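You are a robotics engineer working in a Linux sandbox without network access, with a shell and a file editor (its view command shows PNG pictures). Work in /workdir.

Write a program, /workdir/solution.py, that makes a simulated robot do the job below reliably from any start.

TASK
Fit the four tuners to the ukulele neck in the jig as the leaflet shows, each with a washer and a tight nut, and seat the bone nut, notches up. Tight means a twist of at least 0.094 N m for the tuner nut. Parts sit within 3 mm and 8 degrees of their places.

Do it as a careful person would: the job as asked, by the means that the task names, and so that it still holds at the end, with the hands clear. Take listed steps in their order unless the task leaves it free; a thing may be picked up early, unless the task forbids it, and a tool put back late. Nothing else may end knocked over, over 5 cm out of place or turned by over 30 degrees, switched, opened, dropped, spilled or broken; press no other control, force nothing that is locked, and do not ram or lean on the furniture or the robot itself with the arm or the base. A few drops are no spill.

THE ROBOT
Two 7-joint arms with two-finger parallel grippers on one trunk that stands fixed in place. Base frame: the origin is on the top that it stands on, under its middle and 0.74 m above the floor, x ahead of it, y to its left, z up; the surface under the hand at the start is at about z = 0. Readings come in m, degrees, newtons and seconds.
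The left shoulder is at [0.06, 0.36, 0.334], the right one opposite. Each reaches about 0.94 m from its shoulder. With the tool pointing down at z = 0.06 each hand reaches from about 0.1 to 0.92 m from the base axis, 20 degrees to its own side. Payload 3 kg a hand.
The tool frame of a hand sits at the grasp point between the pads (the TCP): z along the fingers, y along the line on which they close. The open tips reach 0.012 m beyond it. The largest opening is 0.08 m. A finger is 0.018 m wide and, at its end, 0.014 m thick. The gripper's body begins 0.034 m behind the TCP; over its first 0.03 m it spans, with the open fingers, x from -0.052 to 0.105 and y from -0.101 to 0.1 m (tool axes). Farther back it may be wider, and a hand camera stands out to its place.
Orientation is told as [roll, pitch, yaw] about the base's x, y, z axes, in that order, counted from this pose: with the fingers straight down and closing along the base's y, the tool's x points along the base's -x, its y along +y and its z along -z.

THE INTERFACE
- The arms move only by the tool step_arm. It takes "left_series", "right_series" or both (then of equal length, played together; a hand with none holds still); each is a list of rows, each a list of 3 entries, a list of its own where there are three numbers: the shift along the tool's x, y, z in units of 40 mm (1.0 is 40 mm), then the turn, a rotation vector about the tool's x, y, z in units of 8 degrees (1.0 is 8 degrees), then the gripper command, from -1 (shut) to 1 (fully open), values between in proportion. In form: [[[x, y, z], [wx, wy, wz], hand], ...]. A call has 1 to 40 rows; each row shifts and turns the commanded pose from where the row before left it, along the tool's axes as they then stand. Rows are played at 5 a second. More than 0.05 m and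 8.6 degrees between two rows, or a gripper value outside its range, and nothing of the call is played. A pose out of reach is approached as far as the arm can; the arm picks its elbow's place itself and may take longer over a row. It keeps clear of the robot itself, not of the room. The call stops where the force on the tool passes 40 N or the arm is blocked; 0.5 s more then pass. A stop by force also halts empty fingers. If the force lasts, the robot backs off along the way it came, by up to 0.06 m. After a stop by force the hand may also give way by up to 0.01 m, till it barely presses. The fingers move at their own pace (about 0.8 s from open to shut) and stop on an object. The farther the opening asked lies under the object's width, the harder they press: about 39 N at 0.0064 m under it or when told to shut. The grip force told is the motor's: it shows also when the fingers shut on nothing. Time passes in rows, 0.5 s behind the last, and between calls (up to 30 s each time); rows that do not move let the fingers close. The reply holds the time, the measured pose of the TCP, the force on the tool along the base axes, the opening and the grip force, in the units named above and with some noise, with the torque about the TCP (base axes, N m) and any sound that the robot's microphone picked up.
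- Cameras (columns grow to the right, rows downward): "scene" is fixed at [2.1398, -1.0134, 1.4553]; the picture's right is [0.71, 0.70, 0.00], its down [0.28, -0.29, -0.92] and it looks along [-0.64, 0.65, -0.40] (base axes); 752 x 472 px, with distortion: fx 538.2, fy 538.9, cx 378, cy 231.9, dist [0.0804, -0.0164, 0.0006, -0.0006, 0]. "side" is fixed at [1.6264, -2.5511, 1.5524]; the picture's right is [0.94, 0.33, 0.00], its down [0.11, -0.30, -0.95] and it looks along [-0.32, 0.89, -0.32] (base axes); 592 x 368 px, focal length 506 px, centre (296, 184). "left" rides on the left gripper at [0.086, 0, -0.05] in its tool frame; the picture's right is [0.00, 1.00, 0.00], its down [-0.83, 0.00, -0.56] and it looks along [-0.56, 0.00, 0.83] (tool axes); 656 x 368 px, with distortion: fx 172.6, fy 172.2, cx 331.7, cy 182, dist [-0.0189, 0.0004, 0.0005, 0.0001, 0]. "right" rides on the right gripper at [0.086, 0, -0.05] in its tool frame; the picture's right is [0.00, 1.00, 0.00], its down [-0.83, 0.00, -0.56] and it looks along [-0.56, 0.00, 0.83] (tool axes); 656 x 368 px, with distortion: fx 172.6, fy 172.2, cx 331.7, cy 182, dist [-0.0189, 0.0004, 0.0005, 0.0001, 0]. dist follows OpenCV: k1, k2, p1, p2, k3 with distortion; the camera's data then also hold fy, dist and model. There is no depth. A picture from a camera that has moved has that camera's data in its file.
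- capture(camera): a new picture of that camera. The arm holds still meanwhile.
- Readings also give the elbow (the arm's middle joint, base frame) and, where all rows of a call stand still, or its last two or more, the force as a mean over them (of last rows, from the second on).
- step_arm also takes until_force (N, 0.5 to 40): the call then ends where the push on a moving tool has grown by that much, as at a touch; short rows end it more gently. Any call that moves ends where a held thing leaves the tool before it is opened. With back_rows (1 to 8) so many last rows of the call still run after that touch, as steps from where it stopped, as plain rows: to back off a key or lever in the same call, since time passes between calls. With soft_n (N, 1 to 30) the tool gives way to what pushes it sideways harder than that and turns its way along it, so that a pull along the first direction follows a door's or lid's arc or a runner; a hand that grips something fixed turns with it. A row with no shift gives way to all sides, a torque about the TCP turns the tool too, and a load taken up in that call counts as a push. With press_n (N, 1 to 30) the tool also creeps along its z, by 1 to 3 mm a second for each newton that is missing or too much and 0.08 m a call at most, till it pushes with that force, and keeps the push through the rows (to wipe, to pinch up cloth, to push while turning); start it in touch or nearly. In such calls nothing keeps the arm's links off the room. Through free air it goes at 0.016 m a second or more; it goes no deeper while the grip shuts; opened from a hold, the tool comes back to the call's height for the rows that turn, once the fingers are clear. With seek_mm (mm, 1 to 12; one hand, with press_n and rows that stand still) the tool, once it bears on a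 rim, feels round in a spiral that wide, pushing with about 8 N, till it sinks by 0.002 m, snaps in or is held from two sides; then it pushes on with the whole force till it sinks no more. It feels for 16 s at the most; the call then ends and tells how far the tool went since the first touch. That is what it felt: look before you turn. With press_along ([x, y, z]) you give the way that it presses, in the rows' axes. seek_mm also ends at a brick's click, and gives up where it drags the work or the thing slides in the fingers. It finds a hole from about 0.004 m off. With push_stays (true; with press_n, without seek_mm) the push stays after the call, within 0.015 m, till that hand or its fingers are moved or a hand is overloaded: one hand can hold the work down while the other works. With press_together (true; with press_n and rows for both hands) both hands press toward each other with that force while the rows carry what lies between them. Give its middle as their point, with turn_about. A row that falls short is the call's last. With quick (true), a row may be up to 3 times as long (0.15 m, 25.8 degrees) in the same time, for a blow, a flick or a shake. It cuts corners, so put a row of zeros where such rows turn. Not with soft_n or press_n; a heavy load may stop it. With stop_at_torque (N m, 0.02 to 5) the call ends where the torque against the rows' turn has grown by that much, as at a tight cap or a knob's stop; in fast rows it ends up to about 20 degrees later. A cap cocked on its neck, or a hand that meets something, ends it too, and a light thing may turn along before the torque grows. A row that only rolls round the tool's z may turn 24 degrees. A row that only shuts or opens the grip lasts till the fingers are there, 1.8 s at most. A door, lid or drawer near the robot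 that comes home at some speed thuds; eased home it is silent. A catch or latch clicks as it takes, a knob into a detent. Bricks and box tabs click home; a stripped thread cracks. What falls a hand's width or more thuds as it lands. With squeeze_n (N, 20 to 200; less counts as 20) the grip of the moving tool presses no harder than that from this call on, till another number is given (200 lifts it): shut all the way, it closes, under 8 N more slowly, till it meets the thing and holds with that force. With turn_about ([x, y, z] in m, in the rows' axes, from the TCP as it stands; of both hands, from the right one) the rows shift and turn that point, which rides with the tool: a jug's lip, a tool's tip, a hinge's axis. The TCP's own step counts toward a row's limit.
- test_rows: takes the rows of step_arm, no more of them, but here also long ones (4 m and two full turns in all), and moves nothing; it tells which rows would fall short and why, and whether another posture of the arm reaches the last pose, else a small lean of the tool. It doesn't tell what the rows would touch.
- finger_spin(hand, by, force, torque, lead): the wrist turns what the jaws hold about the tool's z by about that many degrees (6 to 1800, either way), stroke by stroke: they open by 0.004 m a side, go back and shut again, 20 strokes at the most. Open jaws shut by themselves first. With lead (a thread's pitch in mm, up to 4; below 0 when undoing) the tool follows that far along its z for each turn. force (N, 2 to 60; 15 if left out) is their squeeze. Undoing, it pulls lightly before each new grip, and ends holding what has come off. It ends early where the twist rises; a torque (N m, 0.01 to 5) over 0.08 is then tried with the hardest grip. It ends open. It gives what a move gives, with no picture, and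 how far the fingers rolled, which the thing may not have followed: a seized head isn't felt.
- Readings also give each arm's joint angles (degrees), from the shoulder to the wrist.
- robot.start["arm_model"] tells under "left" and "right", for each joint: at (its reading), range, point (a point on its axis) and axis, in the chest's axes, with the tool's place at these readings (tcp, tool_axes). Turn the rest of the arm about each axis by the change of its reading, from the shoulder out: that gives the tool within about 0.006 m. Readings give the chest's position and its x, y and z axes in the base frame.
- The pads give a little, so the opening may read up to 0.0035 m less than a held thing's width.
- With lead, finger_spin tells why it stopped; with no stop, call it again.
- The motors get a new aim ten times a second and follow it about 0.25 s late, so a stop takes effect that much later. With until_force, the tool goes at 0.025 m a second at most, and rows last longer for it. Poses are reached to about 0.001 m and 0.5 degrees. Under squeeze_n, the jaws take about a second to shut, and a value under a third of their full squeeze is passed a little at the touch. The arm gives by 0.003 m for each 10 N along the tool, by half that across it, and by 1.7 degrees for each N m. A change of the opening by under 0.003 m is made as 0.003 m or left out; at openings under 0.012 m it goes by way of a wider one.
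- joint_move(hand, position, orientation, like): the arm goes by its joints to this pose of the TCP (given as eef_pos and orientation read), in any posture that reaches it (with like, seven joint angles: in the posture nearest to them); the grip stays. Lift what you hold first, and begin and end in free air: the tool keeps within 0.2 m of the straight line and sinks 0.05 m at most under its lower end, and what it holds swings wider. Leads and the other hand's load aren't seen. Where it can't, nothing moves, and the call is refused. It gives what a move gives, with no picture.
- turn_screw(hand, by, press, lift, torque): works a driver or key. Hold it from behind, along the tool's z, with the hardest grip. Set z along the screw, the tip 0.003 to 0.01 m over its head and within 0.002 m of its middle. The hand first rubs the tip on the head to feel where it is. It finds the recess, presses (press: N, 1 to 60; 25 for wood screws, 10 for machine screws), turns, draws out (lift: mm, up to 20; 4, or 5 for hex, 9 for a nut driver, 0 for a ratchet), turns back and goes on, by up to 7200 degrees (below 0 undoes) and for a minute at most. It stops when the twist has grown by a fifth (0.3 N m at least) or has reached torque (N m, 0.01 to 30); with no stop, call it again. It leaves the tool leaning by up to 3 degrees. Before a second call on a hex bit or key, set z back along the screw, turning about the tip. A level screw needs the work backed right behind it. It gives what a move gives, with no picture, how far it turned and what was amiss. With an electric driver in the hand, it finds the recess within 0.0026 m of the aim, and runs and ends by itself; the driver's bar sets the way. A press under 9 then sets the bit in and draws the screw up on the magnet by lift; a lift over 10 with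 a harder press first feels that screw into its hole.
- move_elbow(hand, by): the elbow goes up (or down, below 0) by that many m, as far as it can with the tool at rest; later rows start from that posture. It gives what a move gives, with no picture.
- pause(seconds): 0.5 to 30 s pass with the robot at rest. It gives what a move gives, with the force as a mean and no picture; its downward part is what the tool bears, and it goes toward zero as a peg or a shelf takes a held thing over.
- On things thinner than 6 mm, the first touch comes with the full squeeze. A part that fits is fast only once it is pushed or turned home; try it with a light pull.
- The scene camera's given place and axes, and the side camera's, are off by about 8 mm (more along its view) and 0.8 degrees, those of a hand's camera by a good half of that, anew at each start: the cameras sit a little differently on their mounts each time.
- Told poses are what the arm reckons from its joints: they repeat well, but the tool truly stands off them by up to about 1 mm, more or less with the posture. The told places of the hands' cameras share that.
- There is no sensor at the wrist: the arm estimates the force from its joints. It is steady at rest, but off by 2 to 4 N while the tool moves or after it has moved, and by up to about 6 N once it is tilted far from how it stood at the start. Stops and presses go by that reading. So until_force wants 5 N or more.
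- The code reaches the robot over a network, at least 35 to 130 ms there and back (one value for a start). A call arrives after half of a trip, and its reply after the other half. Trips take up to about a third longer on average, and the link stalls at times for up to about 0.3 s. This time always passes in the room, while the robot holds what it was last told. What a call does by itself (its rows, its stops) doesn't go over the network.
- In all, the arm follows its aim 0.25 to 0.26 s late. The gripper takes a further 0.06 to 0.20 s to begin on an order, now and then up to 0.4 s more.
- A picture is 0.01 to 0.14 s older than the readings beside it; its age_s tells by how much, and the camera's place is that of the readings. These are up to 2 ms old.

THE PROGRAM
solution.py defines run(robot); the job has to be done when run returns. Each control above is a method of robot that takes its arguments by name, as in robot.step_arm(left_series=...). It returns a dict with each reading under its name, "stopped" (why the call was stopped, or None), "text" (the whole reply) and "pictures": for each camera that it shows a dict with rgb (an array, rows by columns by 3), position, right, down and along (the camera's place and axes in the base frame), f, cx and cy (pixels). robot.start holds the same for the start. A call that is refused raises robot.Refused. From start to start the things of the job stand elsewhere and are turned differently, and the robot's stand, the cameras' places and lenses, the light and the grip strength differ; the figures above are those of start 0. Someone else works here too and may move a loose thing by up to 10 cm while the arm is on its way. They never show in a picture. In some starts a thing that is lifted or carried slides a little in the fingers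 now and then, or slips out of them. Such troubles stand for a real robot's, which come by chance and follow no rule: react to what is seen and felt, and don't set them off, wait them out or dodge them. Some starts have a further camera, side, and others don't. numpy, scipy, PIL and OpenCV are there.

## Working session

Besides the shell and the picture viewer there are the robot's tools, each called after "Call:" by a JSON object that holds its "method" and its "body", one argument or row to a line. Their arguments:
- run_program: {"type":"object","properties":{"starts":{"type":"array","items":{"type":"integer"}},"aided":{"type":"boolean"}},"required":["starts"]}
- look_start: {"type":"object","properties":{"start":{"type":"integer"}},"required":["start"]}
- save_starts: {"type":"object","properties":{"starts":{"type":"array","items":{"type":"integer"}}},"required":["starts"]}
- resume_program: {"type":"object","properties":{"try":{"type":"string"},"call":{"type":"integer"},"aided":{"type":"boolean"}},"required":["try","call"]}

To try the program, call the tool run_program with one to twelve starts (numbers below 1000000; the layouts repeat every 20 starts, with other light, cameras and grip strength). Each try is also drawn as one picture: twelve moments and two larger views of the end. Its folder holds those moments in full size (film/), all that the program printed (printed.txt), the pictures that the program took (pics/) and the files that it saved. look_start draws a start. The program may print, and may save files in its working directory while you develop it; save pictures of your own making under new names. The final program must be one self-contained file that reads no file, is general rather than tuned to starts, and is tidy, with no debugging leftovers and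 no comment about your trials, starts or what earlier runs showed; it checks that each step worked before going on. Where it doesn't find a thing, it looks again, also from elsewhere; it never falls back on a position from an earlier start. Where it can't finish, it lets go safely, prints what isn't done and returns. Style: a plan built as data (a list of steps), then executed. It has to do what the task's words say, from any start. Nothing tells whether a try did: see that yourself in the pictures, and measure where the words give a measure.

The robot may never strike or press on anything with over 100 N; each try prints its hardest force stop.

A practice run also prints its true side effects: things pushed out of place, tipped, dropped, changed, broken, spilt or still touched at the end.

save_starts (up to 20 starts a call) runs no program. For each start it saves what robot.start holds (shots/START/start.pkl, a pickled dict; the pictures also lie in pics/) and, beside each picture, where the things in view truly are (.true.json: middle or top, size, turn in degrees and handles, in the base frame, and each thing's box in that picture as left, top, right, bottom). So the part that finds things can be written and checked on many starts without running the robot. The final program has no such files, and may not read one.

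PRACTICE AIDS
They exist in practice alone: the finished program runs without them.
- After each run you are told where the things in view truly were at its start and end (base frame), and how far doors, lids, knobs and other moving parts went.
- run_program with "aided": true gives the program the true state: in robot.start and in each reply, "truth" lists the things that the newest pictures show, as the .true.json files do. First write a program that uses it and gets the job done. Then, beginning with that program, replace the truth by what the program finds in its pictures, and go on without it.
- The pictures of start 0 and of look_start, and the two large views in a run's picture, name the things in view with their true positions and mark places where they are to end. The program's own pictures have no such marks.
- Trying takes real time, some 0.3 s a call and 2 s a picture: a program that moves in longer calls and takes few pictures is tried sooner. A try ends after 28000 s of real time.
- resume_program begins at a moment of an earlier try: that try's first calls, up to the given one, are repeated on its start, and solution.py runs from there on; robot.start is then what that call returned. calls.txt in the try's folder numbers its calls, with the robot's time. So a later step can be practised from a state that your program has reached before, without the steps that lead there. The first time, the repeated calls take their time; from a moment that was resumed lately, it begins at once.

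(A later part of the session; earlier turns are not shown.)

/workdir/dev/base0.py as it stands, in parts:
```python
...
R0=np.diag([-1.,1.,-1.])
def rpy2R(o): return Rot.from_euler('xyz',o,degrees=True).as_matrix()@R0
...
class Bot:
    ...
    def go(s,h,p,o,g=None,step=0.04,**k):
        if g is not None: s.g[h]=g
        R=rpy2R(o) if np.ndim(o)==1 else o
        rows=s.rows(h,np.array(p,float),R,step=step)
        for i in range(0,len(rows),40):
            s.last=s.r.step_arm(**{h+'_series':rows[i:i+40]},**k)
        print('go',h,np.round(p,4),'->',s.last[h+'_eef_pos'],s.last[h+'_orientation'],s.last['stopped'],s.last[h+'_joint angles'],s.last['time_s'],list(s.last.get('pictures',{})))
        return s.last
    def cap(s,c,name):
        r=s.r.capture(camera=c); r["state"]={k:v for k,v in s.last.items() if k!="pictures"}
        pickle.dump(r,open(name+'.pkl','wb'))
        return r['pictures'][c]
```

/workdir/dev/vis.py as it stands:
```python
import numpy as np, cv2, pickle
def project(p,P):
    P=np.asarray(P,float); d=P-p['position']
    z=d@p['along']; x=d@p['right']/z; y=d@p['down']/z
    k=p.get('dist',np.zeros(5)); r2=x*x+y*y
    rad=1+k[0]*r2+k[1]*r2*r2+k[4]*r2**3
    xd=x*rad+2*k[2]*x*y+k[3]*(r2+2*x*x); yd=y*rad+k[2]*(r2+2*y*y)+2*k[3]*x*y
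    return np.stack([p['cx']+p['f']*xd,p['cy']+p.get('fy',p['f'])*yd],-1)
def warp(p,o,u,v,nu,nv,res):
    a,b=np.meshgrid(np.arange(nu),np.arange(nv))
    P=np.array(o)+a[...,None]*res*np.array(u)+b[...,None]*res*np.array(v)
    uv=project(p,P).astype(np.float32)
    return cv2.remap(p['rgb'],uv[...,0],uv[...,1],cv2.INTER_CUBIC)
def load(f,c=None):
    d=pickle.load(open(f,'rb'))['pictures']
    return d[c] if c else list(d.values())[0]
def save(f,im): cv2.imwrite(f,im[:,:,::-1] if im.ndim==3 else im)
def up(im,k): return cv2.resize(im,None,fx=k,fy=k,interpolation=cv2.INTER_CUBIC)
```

View /workdir/v/a.png

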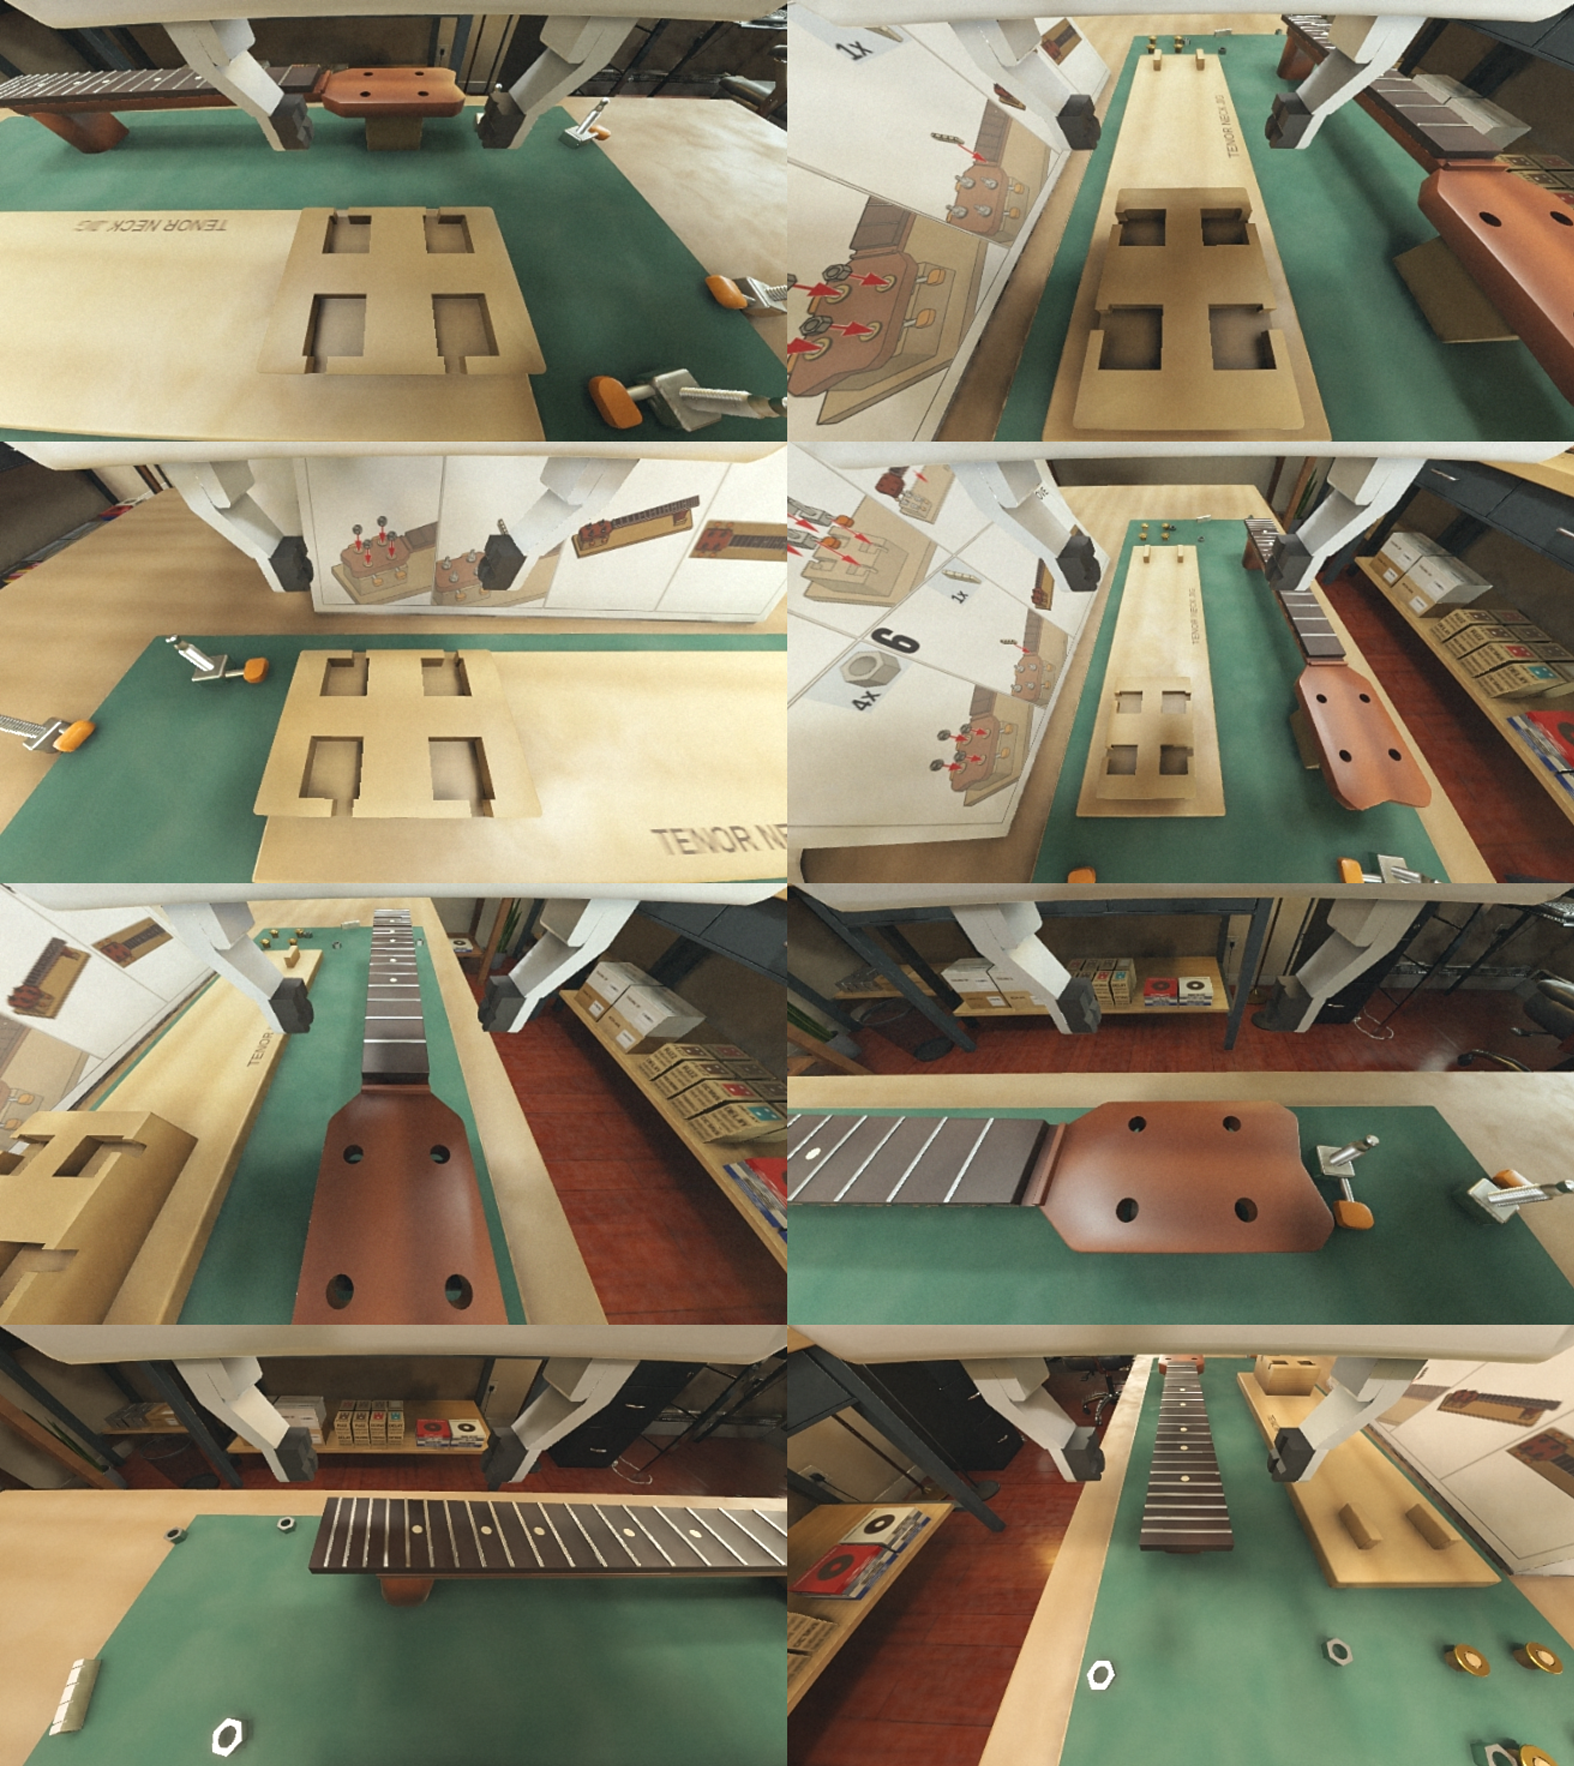

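View /workdir/v/b.png

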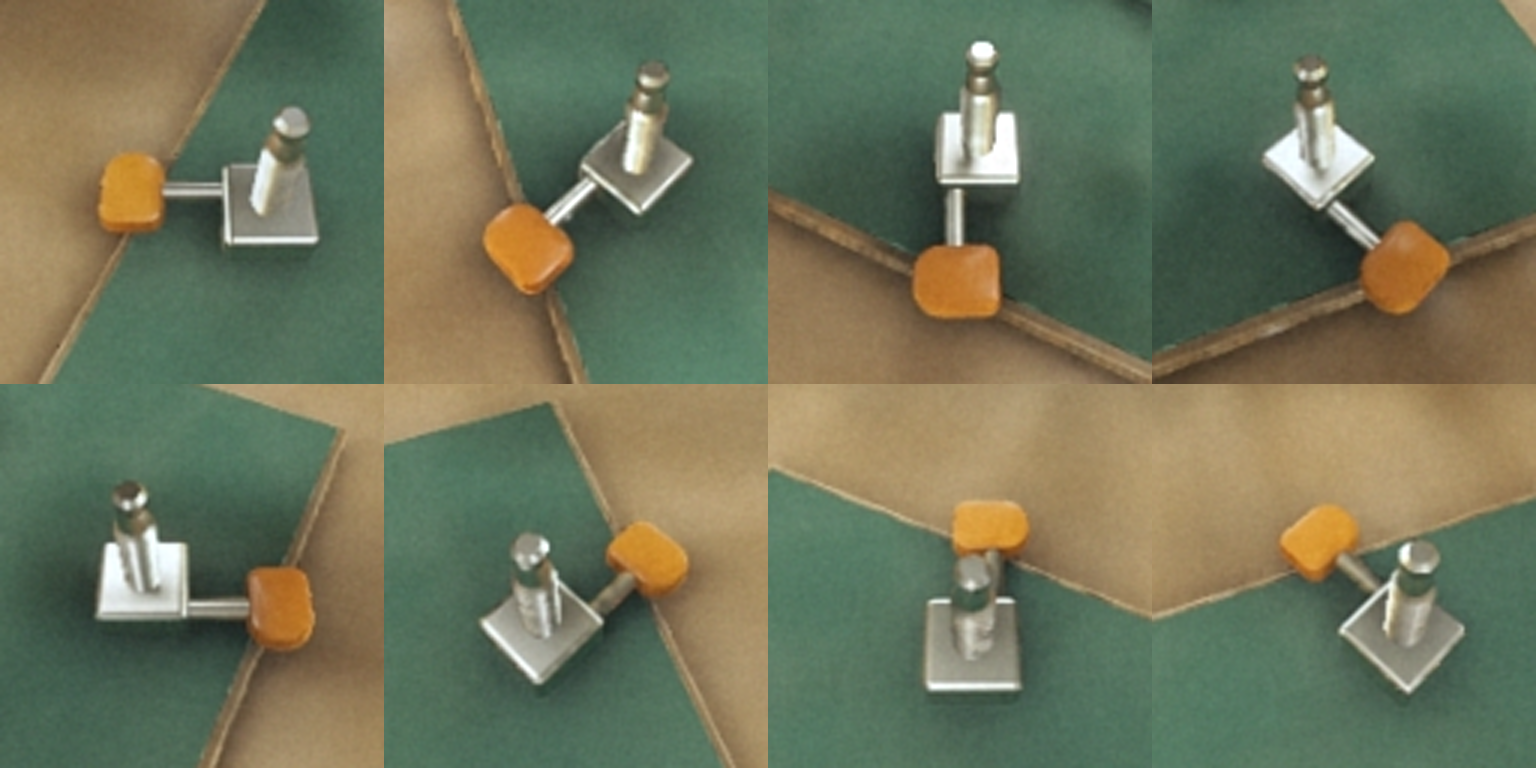

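```bash
cd /workdir; python3 -c "
from dev.vis import *
D='runs/004_start0/'
def crop(n,P,w=64,k=4,h=None):
    h=h or w
    p=load(D+n+'.pkl'); u,v=project(p,P).astype(int)
    im=cv2.copyMakeBorder(p['rgb'],100,100,100,100,0); u+=100; v+=100
    return up(im[v-h:v+h,u-w:u+w][::-1,::-1],k)
a=[crop('wash_0',[0.365,0.25,0.02]),crop('bone_24',[0.462,0.306,0.015]),crop('bone_24b',[0.462,0.306,0.015])]
b=[crop('bone_-66',[0.462,0.306,0.015]),crop('head_0',[0.54,-0.14,0.06]),crop('jig_0',[0.327,-0.306,0.03])]
p=load(D+'jig_180.pkl')
c=up(p['rgb'][225:310,205:461][::-1,::-1],6)
save('v/a.png',np.vstack([np.hstack(a),np.hstack(b),c]))
"
```

```text
(no output)
```

View /workdir/v/a.png

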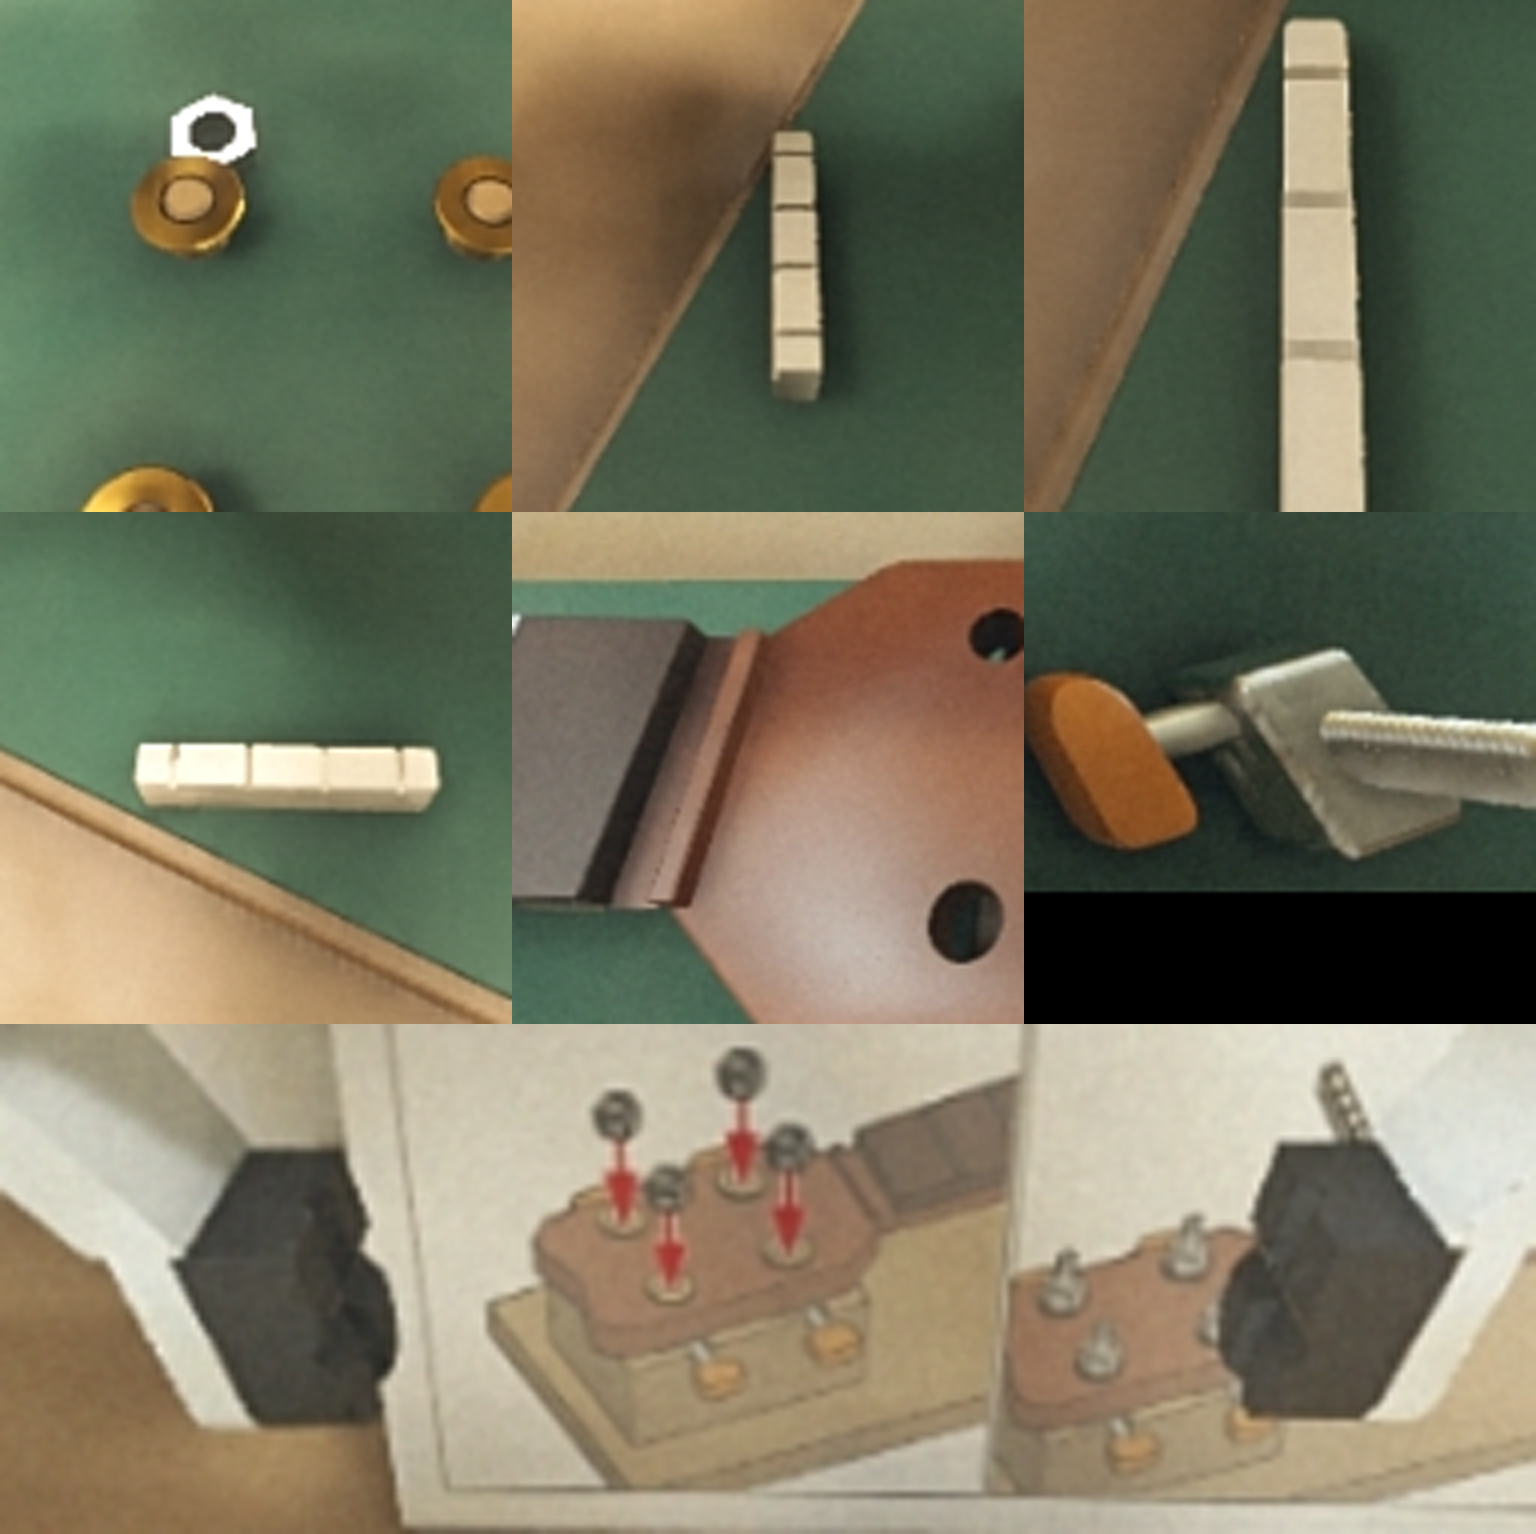

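```bash
cd /workdir; cat >> dev/vis.py <<'E'
def top(p,c,z,wx,wy,res,grid=0.01):
    """rows: x growing downward, columns: y growing to the right"""
    nu,nv=int(round(wy/res)),int(round(wx/res))
    im=warp(p,[c[0]-wx/2,c[1]-wy/2,z],[0,1,0],[1,0,0],nu,nv,res).copy()
    if grid:
        for k in range(-50,51):
            u=int(round(nu/2+k*grid/res)); v=int(round(nv/2+k*grid/res))
            for j in range(-50,51):
                v=int(round(nv/2+j*grid/res))
                if 0<=u<nu and 0<=v<nv: cv2.circle(im,(u,v),1 if (k or j) else 3,(255,0,0) if (k and j) else (0,0,255),-1)
    return im
E
python3 -c "
from dev.vis import *
D='runs/004_start0/'
ims=[top(load(D+n+'.pkl'),[0.375,-0.19],0.056,0.10,0.14,0.0002) for n in ('jig_0','jig_180','jig_90','jig_-90')]
save('v/a.png',np.vstack([np.hstack(ims[:2]),np.hstack(ims[2:])]))
"
```

```text
(no output)
```

View /workdir/v/a.png

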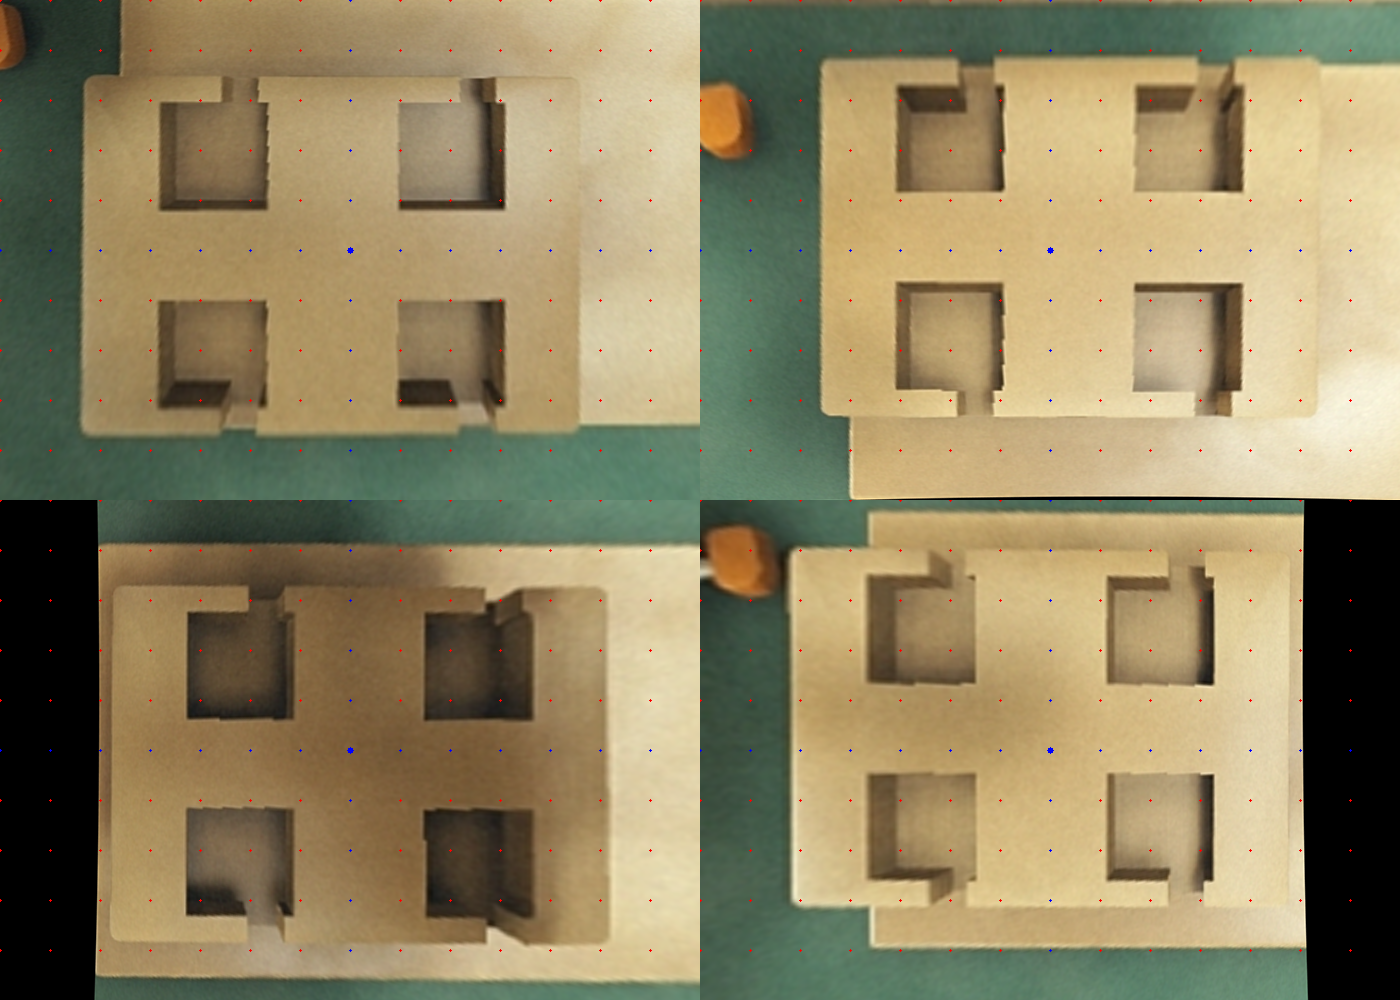

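```bash
cd /workdir; cat > dev/geo.py <<'E'
import numpy as np, cv2, pickle
from scipy.spatial.transform import Rotation as Rot
MM=1e-3
def rotv(v): return cv2.Rodrigues(np.asarray(v,float))[0]
def Rz(deg): return rotv([0,0,np.radians(deg)])
class View:
    def __init__(s,pic,fix=np.zeros(6)):
        s.rgb=pic['rgb']; s.img=s.rgb.astype(np.float32)
        R=np.stack([pic['right'],pic['down'],pic['along']],1)
        u,_,vt=np.linalg.svd(R); s.R0=u@vt; s.c0=np.array(pic['position'],float)
        s.f=np.array([pic['f'],pic.get('fy',pic['f'])]); s.pp=np.array([pic['cx'],pic['cy']]); s.k=np.array(pic.get('dist',np.zeros(5)))
        s.set(fix)
    def set(s,fix):
        s.c=s.c0+s.R0@fix[:3]; s.R=s.R0@rotv(fix[3:6])
    def project(s,P):
        d=(np.asarray(P,float)-s.c)@s.R; z=np.maximum(d[...,2],1e-3); x=d[...,0]/z; y=d[...,1]/z
        k=s.k; r2=np.minimum(x*x+y*y,9); rad=1+r2*(k[0]+r2*(k[1]+r2*k[4]))
        return np.stack([x*rad+2*k[2]*x*y+k[3]*(r2+2*x*x),y*rad+k[2]*(r2+2*y*y)+2*k[3]*x*y],-1)*s.f+s.pp
    def ray(s,uv):
        K=np.array([[s.f[0],0,s.pp[0]],[0,s.f[1],s.pp[1]],[0,0,1]])
        n=cv2.undistortPoints(np.asarray(uv,float).reshape(-1,1,2),K,s.k).reshape(-1,2)
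        return np.c_[n,np.ones(len(n))]@s.R.T
    def sample(s,uv,img=None):
        uv=uv.astype(np.float32)
        return cv2.remap(s.img if img is None else img,uv[...,0],uv[...,1],cv2.INTER_LINEAR,borderMode=cv2.BORDER_REPLICATE)
    def plane(s,o,u,v,nu,nv,res):
        a,b=np.meshgrid(np.arange(nu),np.arange(nv))
        uv=s.project(np.array(o)+a[...,None]*res*np.array(u)+b[...,None]*res*np.array(v)).astype(np.float32)
        return cv2.remap(s.rgb,uv[...,0],uv[...,1],cv2.INTER_CUBIC)
def loadv(f,fix=np.zeros(6)):
    d=pickle.load(open(f,'rb')); v=View(list(d['pictures'].values())[0],fix); v.state=d.get('state'); return v
def seg(a,b,n):
    a=np.array(a,float);b=np.array(b,float); t=(np.arange(n)+.5)/n*0.84+0.08
    return a+t[:,None]*(b-a),np.tile((b-a)/np.linalg.norm(b-a),(n,1))
def circ(c,r,n,u=(1,0,0),v=(0,1,0)):
    t=np.arange(n)*2*np.pi/n; u=np.array(u,float);v=np.array(v,float)
    return np.array(c)+r*(np.cos(t)[:,None]*u+np.sin(t)[:,None]*v),-np.sin(t)[:,None]*u+np.cos(t)[:,None]*v
def cat(L): return np.vstack([l[0] for l in L]),np.vstack([l[1] for l in L])
def measure(v,P,T,sig):
    uv=v.project(P); t=v.project(P+T*1e-4)-uv; t/=np.linalg.norm(t,axis=1)[:,None]+1e-12; n=np.c_[-t[:,1],t[:,0]]
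    L=max(2.5,2.5*sig); d=np.arange(-L-.5,L+.51,.5)
    pr=sum(v.sample(uv[:,None]+d[None,:,None]*n[:,None]+k*t[:,None]) for k in (-1,0,1))/3
    pr=np.log(pr+25)
    g=np.linalg.norm(pr[:,2:]-pr[:,:-2],axis=2); d=d[1:-1]
    sc=g*np.exp(-.5*(d/sig/1.5)**2); i=np.clip(sc.argmax(1),1,len(d)-2); r=np.arange(len(P))
    for _ in range(2):
        i=np.clip(i+np.argmax(np.stack([g[r,i-1],g[r,i],g[r,i+1]],1),1)-1,1,len(d)-2)
    w=np.maximum(g-.5*g[r,i][:,None],0)*(abs(d[None]-d[i][:,None])<=1.5)
    off=(w*d).sum(1)/(w.sum(1)+1e-9)
    h,wd=v.rgb.shape[:2]
    ok=(uv[:,0]>3)&(uv[:,0]<wd-4)&(uv[:,1]>3)&(uv[:,1]<h-4)&((P-v.c)@v.R[:,2]>.01)
    st=g[r,i]
    return uv+off[:,None]*n,n,ok*st**2/(st**2+.08**2)
def fit(x,views,model,scale,sigs=(6,4,3,2,1.5,1,1,.7,.7),setcam=None,mask=None,verbose=False):
    """model(x,view)->P,T ; scale=prior sd"""
    x=np.array(x,float); x0=x.copy(); scale=np.array(scale,float); free=np.nonzero(scale>0)[0]
    for sig in sigs:
        if setcam: setcam(x)
        M=[]
        for v in views:
            P,T=model(x,v); m=measure(v,P,T,sig)
            if mask: m=(m[0],m[1],m[2]*mask(x,v,P))
            M.append(m)
        def res(x):
            if setcam: setcam(x)
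            return np.concatenate([((v.project(model(x,v)[0])-m[0])*m[1]).sum(1) for v,m in zip(views,M)])
        w0=np.concatenate([m[2] for m in M]); r=res(x)
        J=np.stack([(res(x+np.eye(len(x))[j]*scale[j]*1e-3)-r)*1e3 for j in free],1)
        dx=np.zeros(len(free))
        for _ in range(6):
            e=r+J@dx; w=w0/(1+(e/(.6*sig))**2)**2/.3**2
            A=J.T@(w[:,None]*J)+np.eye(len(free)); dx=-np.linalg.solve(A,J.T@(w*r)+(x-x0)[free]/scale[free])
        x[free]+=dx*scale[free]
        if verbose: print(sig,np.median(abs(e[w0>.3])).round(3),(w0>.3).sum())
    if setcam: setcam(x)
    sd=np.zeros(len(x)); sd[free]=np.sqrt(np.diag(np.linalg.inv(A)))*scale[free]
    return x,sd,np.median(abs(e[w0>.3]))
def overlay(v,P,c,w,k=4,h=None,flip=True):
    h=h or w; u0,v0=np.round(v.project(c)).astype(int)
    im=cv2.copyMakeBorder(v.rgb,400,400,400,400,0)[np.clip(v0,-100,460)+400-h:np.clip(v0,-100,460)+400+h,np.clip(u0,-100,750)+400-w:np.clip(u0,-100,750)+400+w]
    im=cv2.resize(im,None,fx=k,fy=k,interpolation=cv2.INTER_CUBIC)
    if P is not None and len(P):
      for q in (v.project(P)-[u0-w,v0-h]+.5)*k-.5:
        if np.abs(q).max()<5000: cv2.circle(im,tuple(np.round(q*16).astype(int)),14,(255,0,255),-1,cv2.LINE_AA,4)
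    return im[::-1,::-1] if flip else im
def save(f,im): cv2.imwrite(f,np.ascontiguousarray(im[:,:,::-1] if im.ndim==3 else im))
def tile(ims,n):
    h=max(i.shape[0] for i in ims); w=max(i.shape[1] for i in ims)
    ims=[cv2.copyMakeBorder(np.ascontiguousarray(i),0,h-i.shape[0],0,w-i.shape[1],0) for i in ims]
    ims+= [np.zeros_like(ims[0])]*(-len(ims)%n)
    return np.vstack([np.hstack(ims[i:i+n]) for i in range(0,len(ims),n)])
def top(v,c,z,wx,wy,res,grid=0.01):
    nu,nv=int(round(wy/res)),int(round(wx/res))
    im=v.plane([c[0]-wx/2,c[1]-wy/2,z],[0,1,0],[1,0,0],nu,nv,res).copy()
    if grid:
        for k in range(-50,51):
            for j in range(-50,51):
                u=int(round(nu/2+k*grid/res)); w=int(round(nv/2+j*grid/res))
                if 0<=u<nu and 0<=w<nv: cv2.circle(im,(u,w),1 if (k or j) else 3,(255,0,0) if (k and j) else (0,0,255),-1)
    return im
E
cat > dev/m_jig.py <<'E'
from geo import *
np.set_printoptions(precision=3,suppress=True,linewidth=150)
D='../runs/004_start0/'
names=['jig_0','jig_45','jig_90','jig_135','jig_180','jig_-90','jigh_0','jigh_90','jigh_180','jigh_-90']
V=[loadv(D+n+'.pkl') for n in names]
# x: cam(6), jx,jy,yaw, ztop, px, y1,y2, half, bw, b0,b1, s0,s1
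x=[0]*6+[375,-40,0,56, 20,-176+40-0-38.5+38.5-37.5+0,-126,10.7, 36,-201,-101, 1.4,8.8, 20]
x[11]=-175; x[12]=-127
def model(x,v):
    jx,jy,yaw,z,px,y1,y2,h,bw,b0,b1,s0,s1,zb=x[6:20]
    L=[]
    for sx in (-1,1):
        for y in (y1,y2):
            L+=[seg([sx*(px-h),y-h,z],[sx*(px-h),y+h,z],12),seg([sx*(px-h),y-h,z],[sx*(px+h),y-h,z],12),seg([sx*(px-h),y+h,z],[sx*(px+h),y+h,z],12),seg([sx*(px+h),y-h,z],[sx*(px+h),y+s0,z],7)]
            L+=[seg([sx*(px+h),y+s,z],[sx*bw,y+s,z],3) for s in (s0,s1)]
        L+=[seg([sx*bw,b0,z],[sx*bw,y1,z],10),seg([sx*bw,y1+10,z],[sx*bw,y2,z],14),seg([sx*bw,y2+10,z],[sx*bw,b1,z],7)]
    L+=[seg([-bw,b,z],[bw,b,z],25) for b in (b0,b1)]
    P,T=cat(L); R=Rz(yaw)
    return (P@R.T+[jx,jy,0])*MM,T@R.T
def setcam(x):
    for v in V: v.set(np.r_[x[:3]*MM,np.radians(x[3:6])])
def mask(x,v,P): return v.project(P)[:,1]<240
sc=[5]*3+[.5]*3+[3,3,1,0]+[0]*10
x,sd,e=fit(x,V,model,sc,(8,6,4,3,2),setcam,mask); print(x,e)
sc=[5]*3+[.5]*3+[3,0,1,2]+[2]*9+[0]
x[11:13]+=x[7]+40; x[15:17]+=x[7]+40; x[7]=-40
x,sd,e=fit(x,V,model,sc,(3,2,1.5,1,1,.7,.7),setcam,mask); print(x,'\n',sd,e)
np.save('cal0_right.npy',np.r_[x[:3]*MM,np.radians(x[3:6])])
for n,v in zip(names,V):
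    s=np.zeros(len(x)); s[6:10]=[2,2,1,2]
    y,sd,e=fit(x,[v],model,s,(1,.7,.7),None,mask); print(n,(y-x)[6:10],e.round(3))
save('../v/a.png',tile([overlay(v,model(x,v)[0],[.375,-.19,.056],130,3,90) for v in V[:4]],2))
E
cd dev; python3 m_jig.py
```

```text
[   2.764   -0.876   -1.556    0.283    0.509    0.295  374.62   -38.976   -0.174   56.      20.    -175.    -127.      10.7     36.    -201.
 -101.       1.4      8.8     20.   ] 0.40700260830436885
[   2.544    4.341   -6.78     0.288    0.517    0.465  375.015  -40.      -0.314   66.879   19.061 -172.9   -126.945   10.32    34.531 -197.911
 -102.158    1.51     8.548   20.   ] 
 [0.025 0.676 0.99  0.011 0.018 0.035 0.101 0.    0.039 1.194 0.016 0.019 0.02  0.009 0.026 0.037 0.038 0.022 0.023 0.   ] 0.2155565824598899
jig_0 [-0.253  0.048  0.066  0.032] 0.116
jig_45 [ 0.208 -0.03  -0.1   -0.102] 0.126
jig_90 [ 0.032 -0.004 -0.058 -0.197] 0.143
jig_135 [-0.185  0.165  0.101  0.202] 0.114
jig_180 [ 0.241  0.038 -0.054  0.272] 0.12
jig_-90 [ 0.029 -0.118  0.021 -0.068] 0.141
jigh_0 [-0.017  0.229  0.077 -0.026] 0.169
jigh_90 [-0.202 -0.25   0.103  0.04 ] 0.178
jigh_180 [ 0.65   0.06  -0.234 -0.114] 0.163
jigh_-90 [-0.713 -0.116  0.162 -0.331] 0.148
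```

View /workdir/v/a.png

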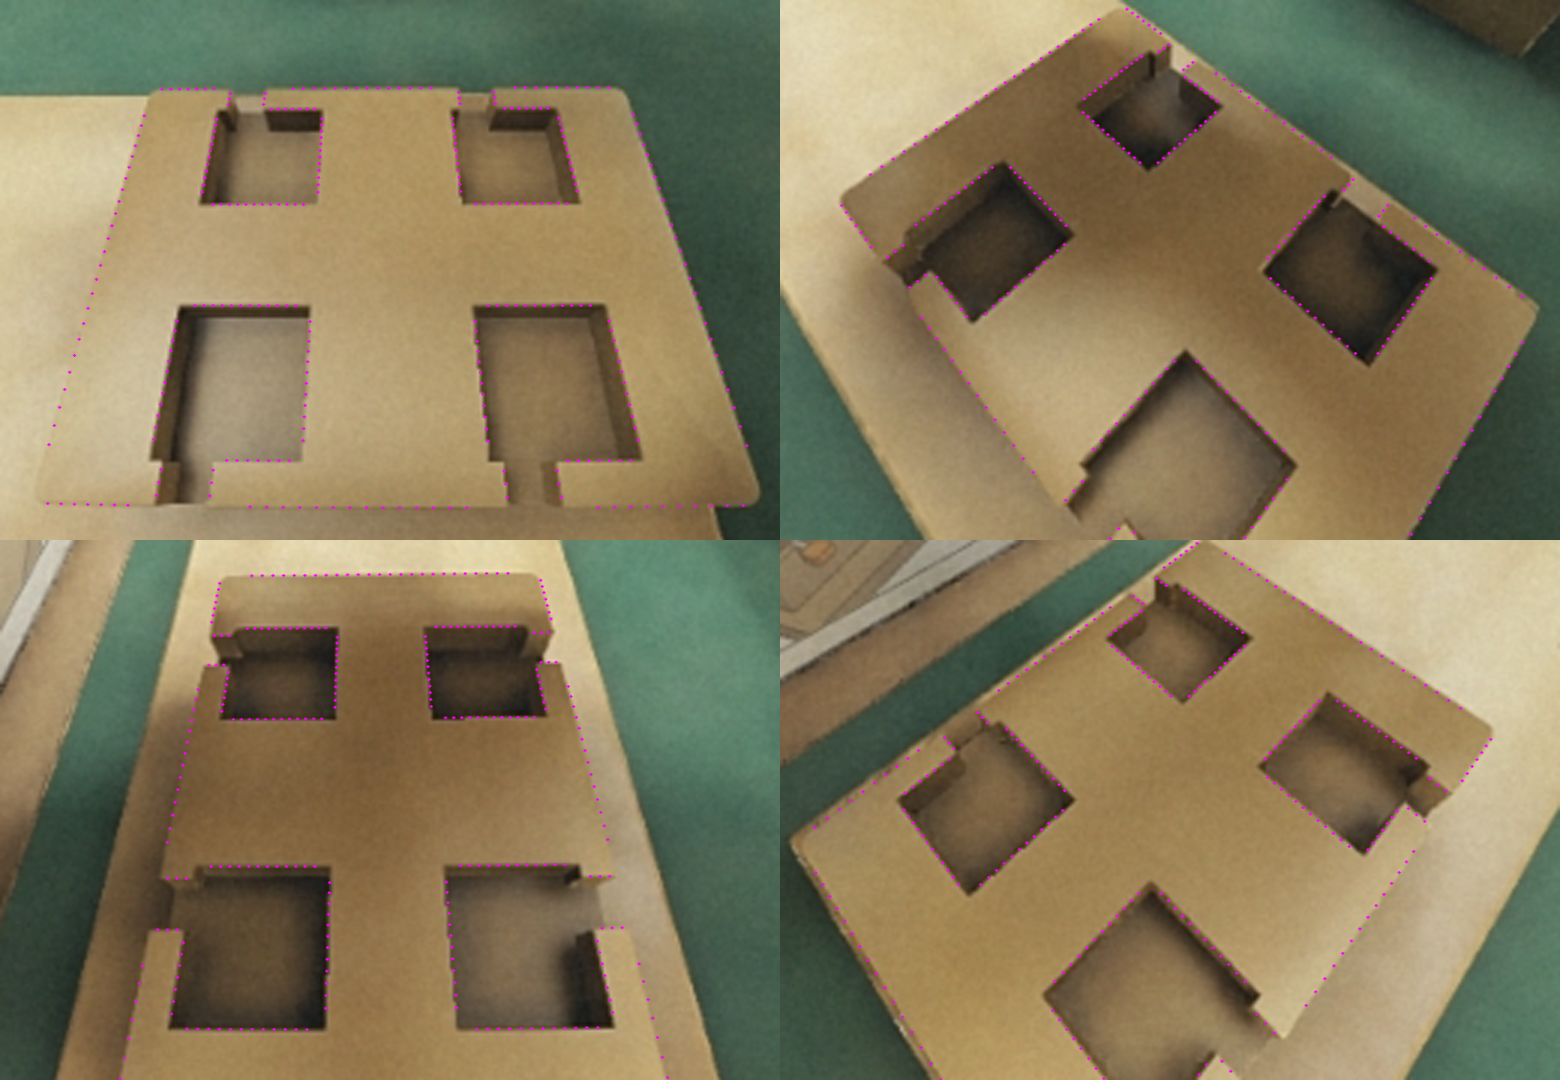

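```bash
cd /workdir/dev; cat > m_jig.py <<'E'
from geo import *
np.set_printoptions(precision=3,suppress=True,linewidth=170)
D='../runs/004_start0/'
names=['jig_0','jig_45','jig_90','jig_135','jig_180','jig_-90','jigh_0','jigh_90','jigh_180','jigh_-90']
V=[loadv(D+n+'.pkl') for n in names]
for v in V: v.blk=True
names2=['head_0','head_90','head_180','head_-90']+[f'tun_{y}' for y in (205,160,115,70,25,-20,-65,-110)]
V2=[loadv(D+n+'.pkl') for n in names2]
for v in V2: v.blk=False
V+=V2; names+=names2
x=[2.7,-0.5,0,.28,.5,.3]+[375,-40,0,56, 19,-173,-127,10.3, 34.5,-198,-102, 1.5,8.5, 20,10,70,0]
def model(x,v):
    jx,jy,yaw,z,px,y1,y2,h,bw,b0,b1,s0,s1,zb,zm,mx,my=x[6:23]
    L=[]
    if v.blk:
      for sx in (-1,1):
        for y in (y1,y2):
            L+=[seg([sx*(px-h),y-h,z],[sx*(px-h),y+h,z],12),seg([sx*(px-h),y-h,z],[sx*(px+h),y-h,z],12),seg([sx*(px-h),y+h,z],[sx*(px+h),y+h,z],12),seg([sx*(px+h),y-h,z],[sx*(px+h),y+s0,z],7)]
            L+=[seg([sx*(px+h),y+s,z],[sx*bw,y+s,z],3) for s in (s0,s1)]
        L+=[seg([sx*bw,b0,z],[sx*bw,y1,z],10),seg([sx*bw,y1+10,z],[sx*bw,y2,z],14),seg([sx*bw,y2+10,z],[sx*bw,b1,z],7)]
      L+=[seg([-bw,b,z],[bw,b,z],25) for b in (b0,b1)]
    for s in (-1,1):
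        L+=[seg([60*s,-230,zb],[60*s,50,zb],50),seg([mx+160*s,my-400,zm],[mx+160*s,my,zm],60)]
    L+=[seg([-60,-210,zb],[60,-210,zb],30),seg([mx-160,my-360,zm],[mx+160,my-360,zm],70)]
    P,T=cat(L); R=Rz(yaw)
    return (P@R.T+[jx,jy,0])*MM,T@R.T
def setcam(x):
    for v in V: v.set(np.r_[x[:3]*MM,np.radians(x[3:6])])
def mask(x,v,P): return v.project(P)[:,1]<240
sc=[5]*3+[.5]*3+[3,3,1,0]+[0]*13
x,sd,e=fit(x,V,model,sc,(6,4,3,2),setcam,mask); print(x,e)
sc=[5]*3+[.5]*3+[3,3,1,0]+[2]*9+[2,2,1,1]
x,sd,e=fit(x,V,model,sc,(2,1.5,1,1,.7,.7),setcam,mask); print(x,'\n',sd,e)
np.save('cal0_right.npy',np.r_[x[:3]*MM,np.radians(x[3:6])])
for n,v in zip(names,V):
    s=np.zeros(len(x)); s[6:10]=[2,2,1,2 if v.blk else 0]
    y,sd,e=fit(x,[v],model,s,(1,.7,.7),None,mask); print(n,(y-x)[6:10],e.round(3),v.state['right_joint angles'])
E
python3 m_jig.py
```

```text
[   2.262   -1.853    2.247    0.284    0.808   -0.003  373.572  -39.992    0.24    56.      19.    -173.    -127.      10.3     34.5   -198.    -102.       1.5
    8.5     20.      10.      70.       0.   ] 0.4606886860206265
[   2.637   -1.706    1.954    0.294    0.482    0.409  375.026  -39.952   -0.312   56.      19.135 -173.051 -126.969   10.356   34.632 -198.155 -102.111    1.514
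    8.558   20.906    8.905   72.545    1.271] 
 [0.012 0.016 0.04  0.007 0.006 0.009 0.028 0.025 0.011 0.    0.012 0.028 0.03  0.007 0.018 0.033 0.039 0.023 0.023 0.045 0.044 0.025 0.041] 0.2660689299740342
jig_0 [-0.262  0.075  0.074  0.036] 0.125 [15.1, 7.4, 8.7, 154.5, -3.8, 18.2, 27.4]
jig_45 [ 0.198 -0.06  -0.09  -0.117] 0.152 [13.1, 8.1, 16.1, 153.7, -7.7, 18.7, -9.1]
jig_90 [ 0.141  0.022 -0.098 -0.212] 0.164 [9.5, 5.5, 24.3, 158.1, -7.4, 17.1, -49.0]
jig_135 [-0.138  0.246  0.086  0.229] 0.123 [6.9, 0.2, 30.3, 165.7, 0.5, 13.9, -98.2]
jig_180 [ 0.213 -0.011 -0.055  0.247] 0.149 [10.7, -4.7, 25.2, 171.7, 7.7, 12.9, -152.0]
jig_-90 [ 0.001 -0.119  0.051 -0.067] 0.169 [-51.3, -4.4, 76.1, 167.2, 16.7, 14.4, 98.2]
jigh_0 [-0.078  0.207  0.054 -0.178] 0.211 [-21.6, -9.9, 47.7, 153.0, 13.3, 34.7, 14.5]
jigh_90 [ 0.033 -0.25   0.133  0.031] 0.167 [-4.3, -11.5, 37.7, 156.2, 12.5, 33.2, -67.3]
jigh_180 [-0.019  0.176 -0.049 -0.437] 0.216 [12.2, -18.8, 19.2, 164.5, 11.3, 33.9, -158.7]
jigh_-90 [-0.606 -0.024  0.125 -0.157] 0.171 [-30.7, -24.5, 58.1, 159.9, 34.4, 38.8, 86.7]
head_0 [ 0.426 -0.639  0.259  0.   ] 0.144 [-21.3, 30.2, 38.1, 123.0, -31.4, 36.7, 38.9]
head_90 [-0.724  0.004  0.062  0.   ] 0.214 [-28.8, 36.5, 54.4, 126.4, -47.9, 40.8, -30.5]
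head_180 [-0.598  0.043 -0.084  0.   ] 0.202 [-52.1, 41.5, 70.7, 138.8, -62.1, 45.0, -114.1]
head_-90 [ 0.327  0.253 -0.147  0.   ] 0.09 [-13.7, 17.6, 25.0, 138.1, -15.9, 27.2, 114.6]
tun_205 [ 2.534  1.126 -0.4    0.   ] 0.206 [-82.6, 44.5, 68.4, 141.9, -69.4, 43.6, -163.9]
tun_160 [-0.197 -0.834  0.091  0.   ] 0.213 [-75.7, 38.2, 65.3, 143.1, -65.2, 38.6, -116.3]
tun_115 [ 3.003  1.444 -0.6    0.   ] 0.451 [-66.1, 34.6, 59.6, 140.4, -58.1, 35.1, -73.9]
tun_70 [-1.171 -0.054  0.043  0.   ] 0.34 [-57.0, 32.4, 52.6, 136.2, -50.4, 33.5, -33.7]
tun_25 [-0.711 -1.406  0.244  0.   ] 0.186 [-49.4, 29.8, 44.2, 133.4, -42.8, 31.3, 4.0]
tun_-20 [-0.644 -0.488  0.14   0.   ] 0.402 [-45.0, 26.8, 37.2, 133.7, -34.0, 28.9, 39.5]
tun_-65 [-2.264 -0.515  0.635  0.   ] 0.599 [-37.6, 21.9, 27.6, 137.8, -24.5, 24.6, 75.9]
tun_-110 [ 0.002  1.939 -0.147  0.   ] 0.45 [-28.3, 17.2, 18.5, 143.6, -15.3, 20.5, 113.8]
```

```bash
cd /workdir; cat dev/base0.py > solution.py; cat >> solution.py <<'E'
def view(b,h,name,T,yaw,dz,back=0.03,pitch=0):
    R=rpy2R([0,0,yaw])@Rot.from_euler('y',pitch,degrees=True).as_matrix()
    f=np.array([np.cos(np.radians(yaw)),np.sin(np.radians(yaw)),0])
    cam=np.array(T)-f*back+[0,0,dz]
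    p=cam-R@[.086,0,-.05]
    b.go(h,p,R); b.cap(h,name)
def st(b,h,t): print(t,b.last[h+'_eef_pos'],b.last[h+'_orientation'],b.last[h+'_contact_force'],b.last[h+'_width'],b.last[h+'_finger_force'],b.last['stopped'],b.last['time_s'])
def run(robot):
    b=Bot(robot); h='right'
    import builtins
    b.go('right',[0.5,-0.3,0.2],[0,0,0])
    for i in range(3):
        b.last=robot.pause(seconds=0.5); st(b,h,'pause')
    for i in range(2):
        b.last=robot.step_arm(right_series=[[[0,0,0],[0,0,0],1]]); st(b,h,'zero')
    for i in range(5):
        b.last=robot.step_arm(right_series=[[[0.3/40,0,0],[0,0,0],1]]); st(b,h,'x.3')
    for i in range(5):
        b.last=robot.step_arm(right_series=[[[0,0.3/40,0],[0,0,0.2/8],1]]); st(b,h,'y.3')
    for i in range(4):
        b.go('right',[0.5,-0.3,0.2],[0,0,0])
    # side views of a tuner, fingers beside it
    T=np.array([0.5405,-0.2955,0.03])
    for k,yaw in enumerate((83,38,-7)):
        R=rpy2R([0,0,yaw]); f=-R[:,0]
        b.go(h,[0.5,-0.35,0.14],R)
    T=np.array([0.532,-0.384,0.03])
    for yaw in (25,70,115):
        R=rpy2R([0,0,yaw]); f=-R[:,0]
        b.go(h,T-f*0.0+[0,0,0.07],R)
        b.go(h,T-f*0.005+[0,0,0.012],R); b.cap(h,f'side_{yaw}')
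        b.go(h,T+f*0.03+[0,0,0.012],R); b.cap(h,f'sideb_{yaw}')
        b.go(h,T+f*0.03+[0,0,0.07],R)
    b.go(h,[0.42,-0.05,0.2],[0,0,0])
    b.go(h,[0.42,-0.05,0.06],[0,0,0])
    for g in (1,0.5,0,-0.5,-0.75,-1):
        b.g[h]=g; b.last=robot.step_arm(right_series=[[[0,0,0],[0,0,0],g]]); st(b,h,g); b.cap(h,f'fing_{g}')
    print(b.last['text'])
    b.go(h,[0.45,-0.05,0.25],[0,0,0],g=1)
    b.go('left',[0.45,0.22,0.25],[0,0,-90])
    b.go('left',[0.45,0.16,0.2],[0,0,-90]); b.cap('left','hand_a')
    b.go(h,[0.45,-0.05,0.25],[0,0,90]); b.cap('left','hand_b'); b.cap('scene','hand_s')
E
```

```text
(no output)
```

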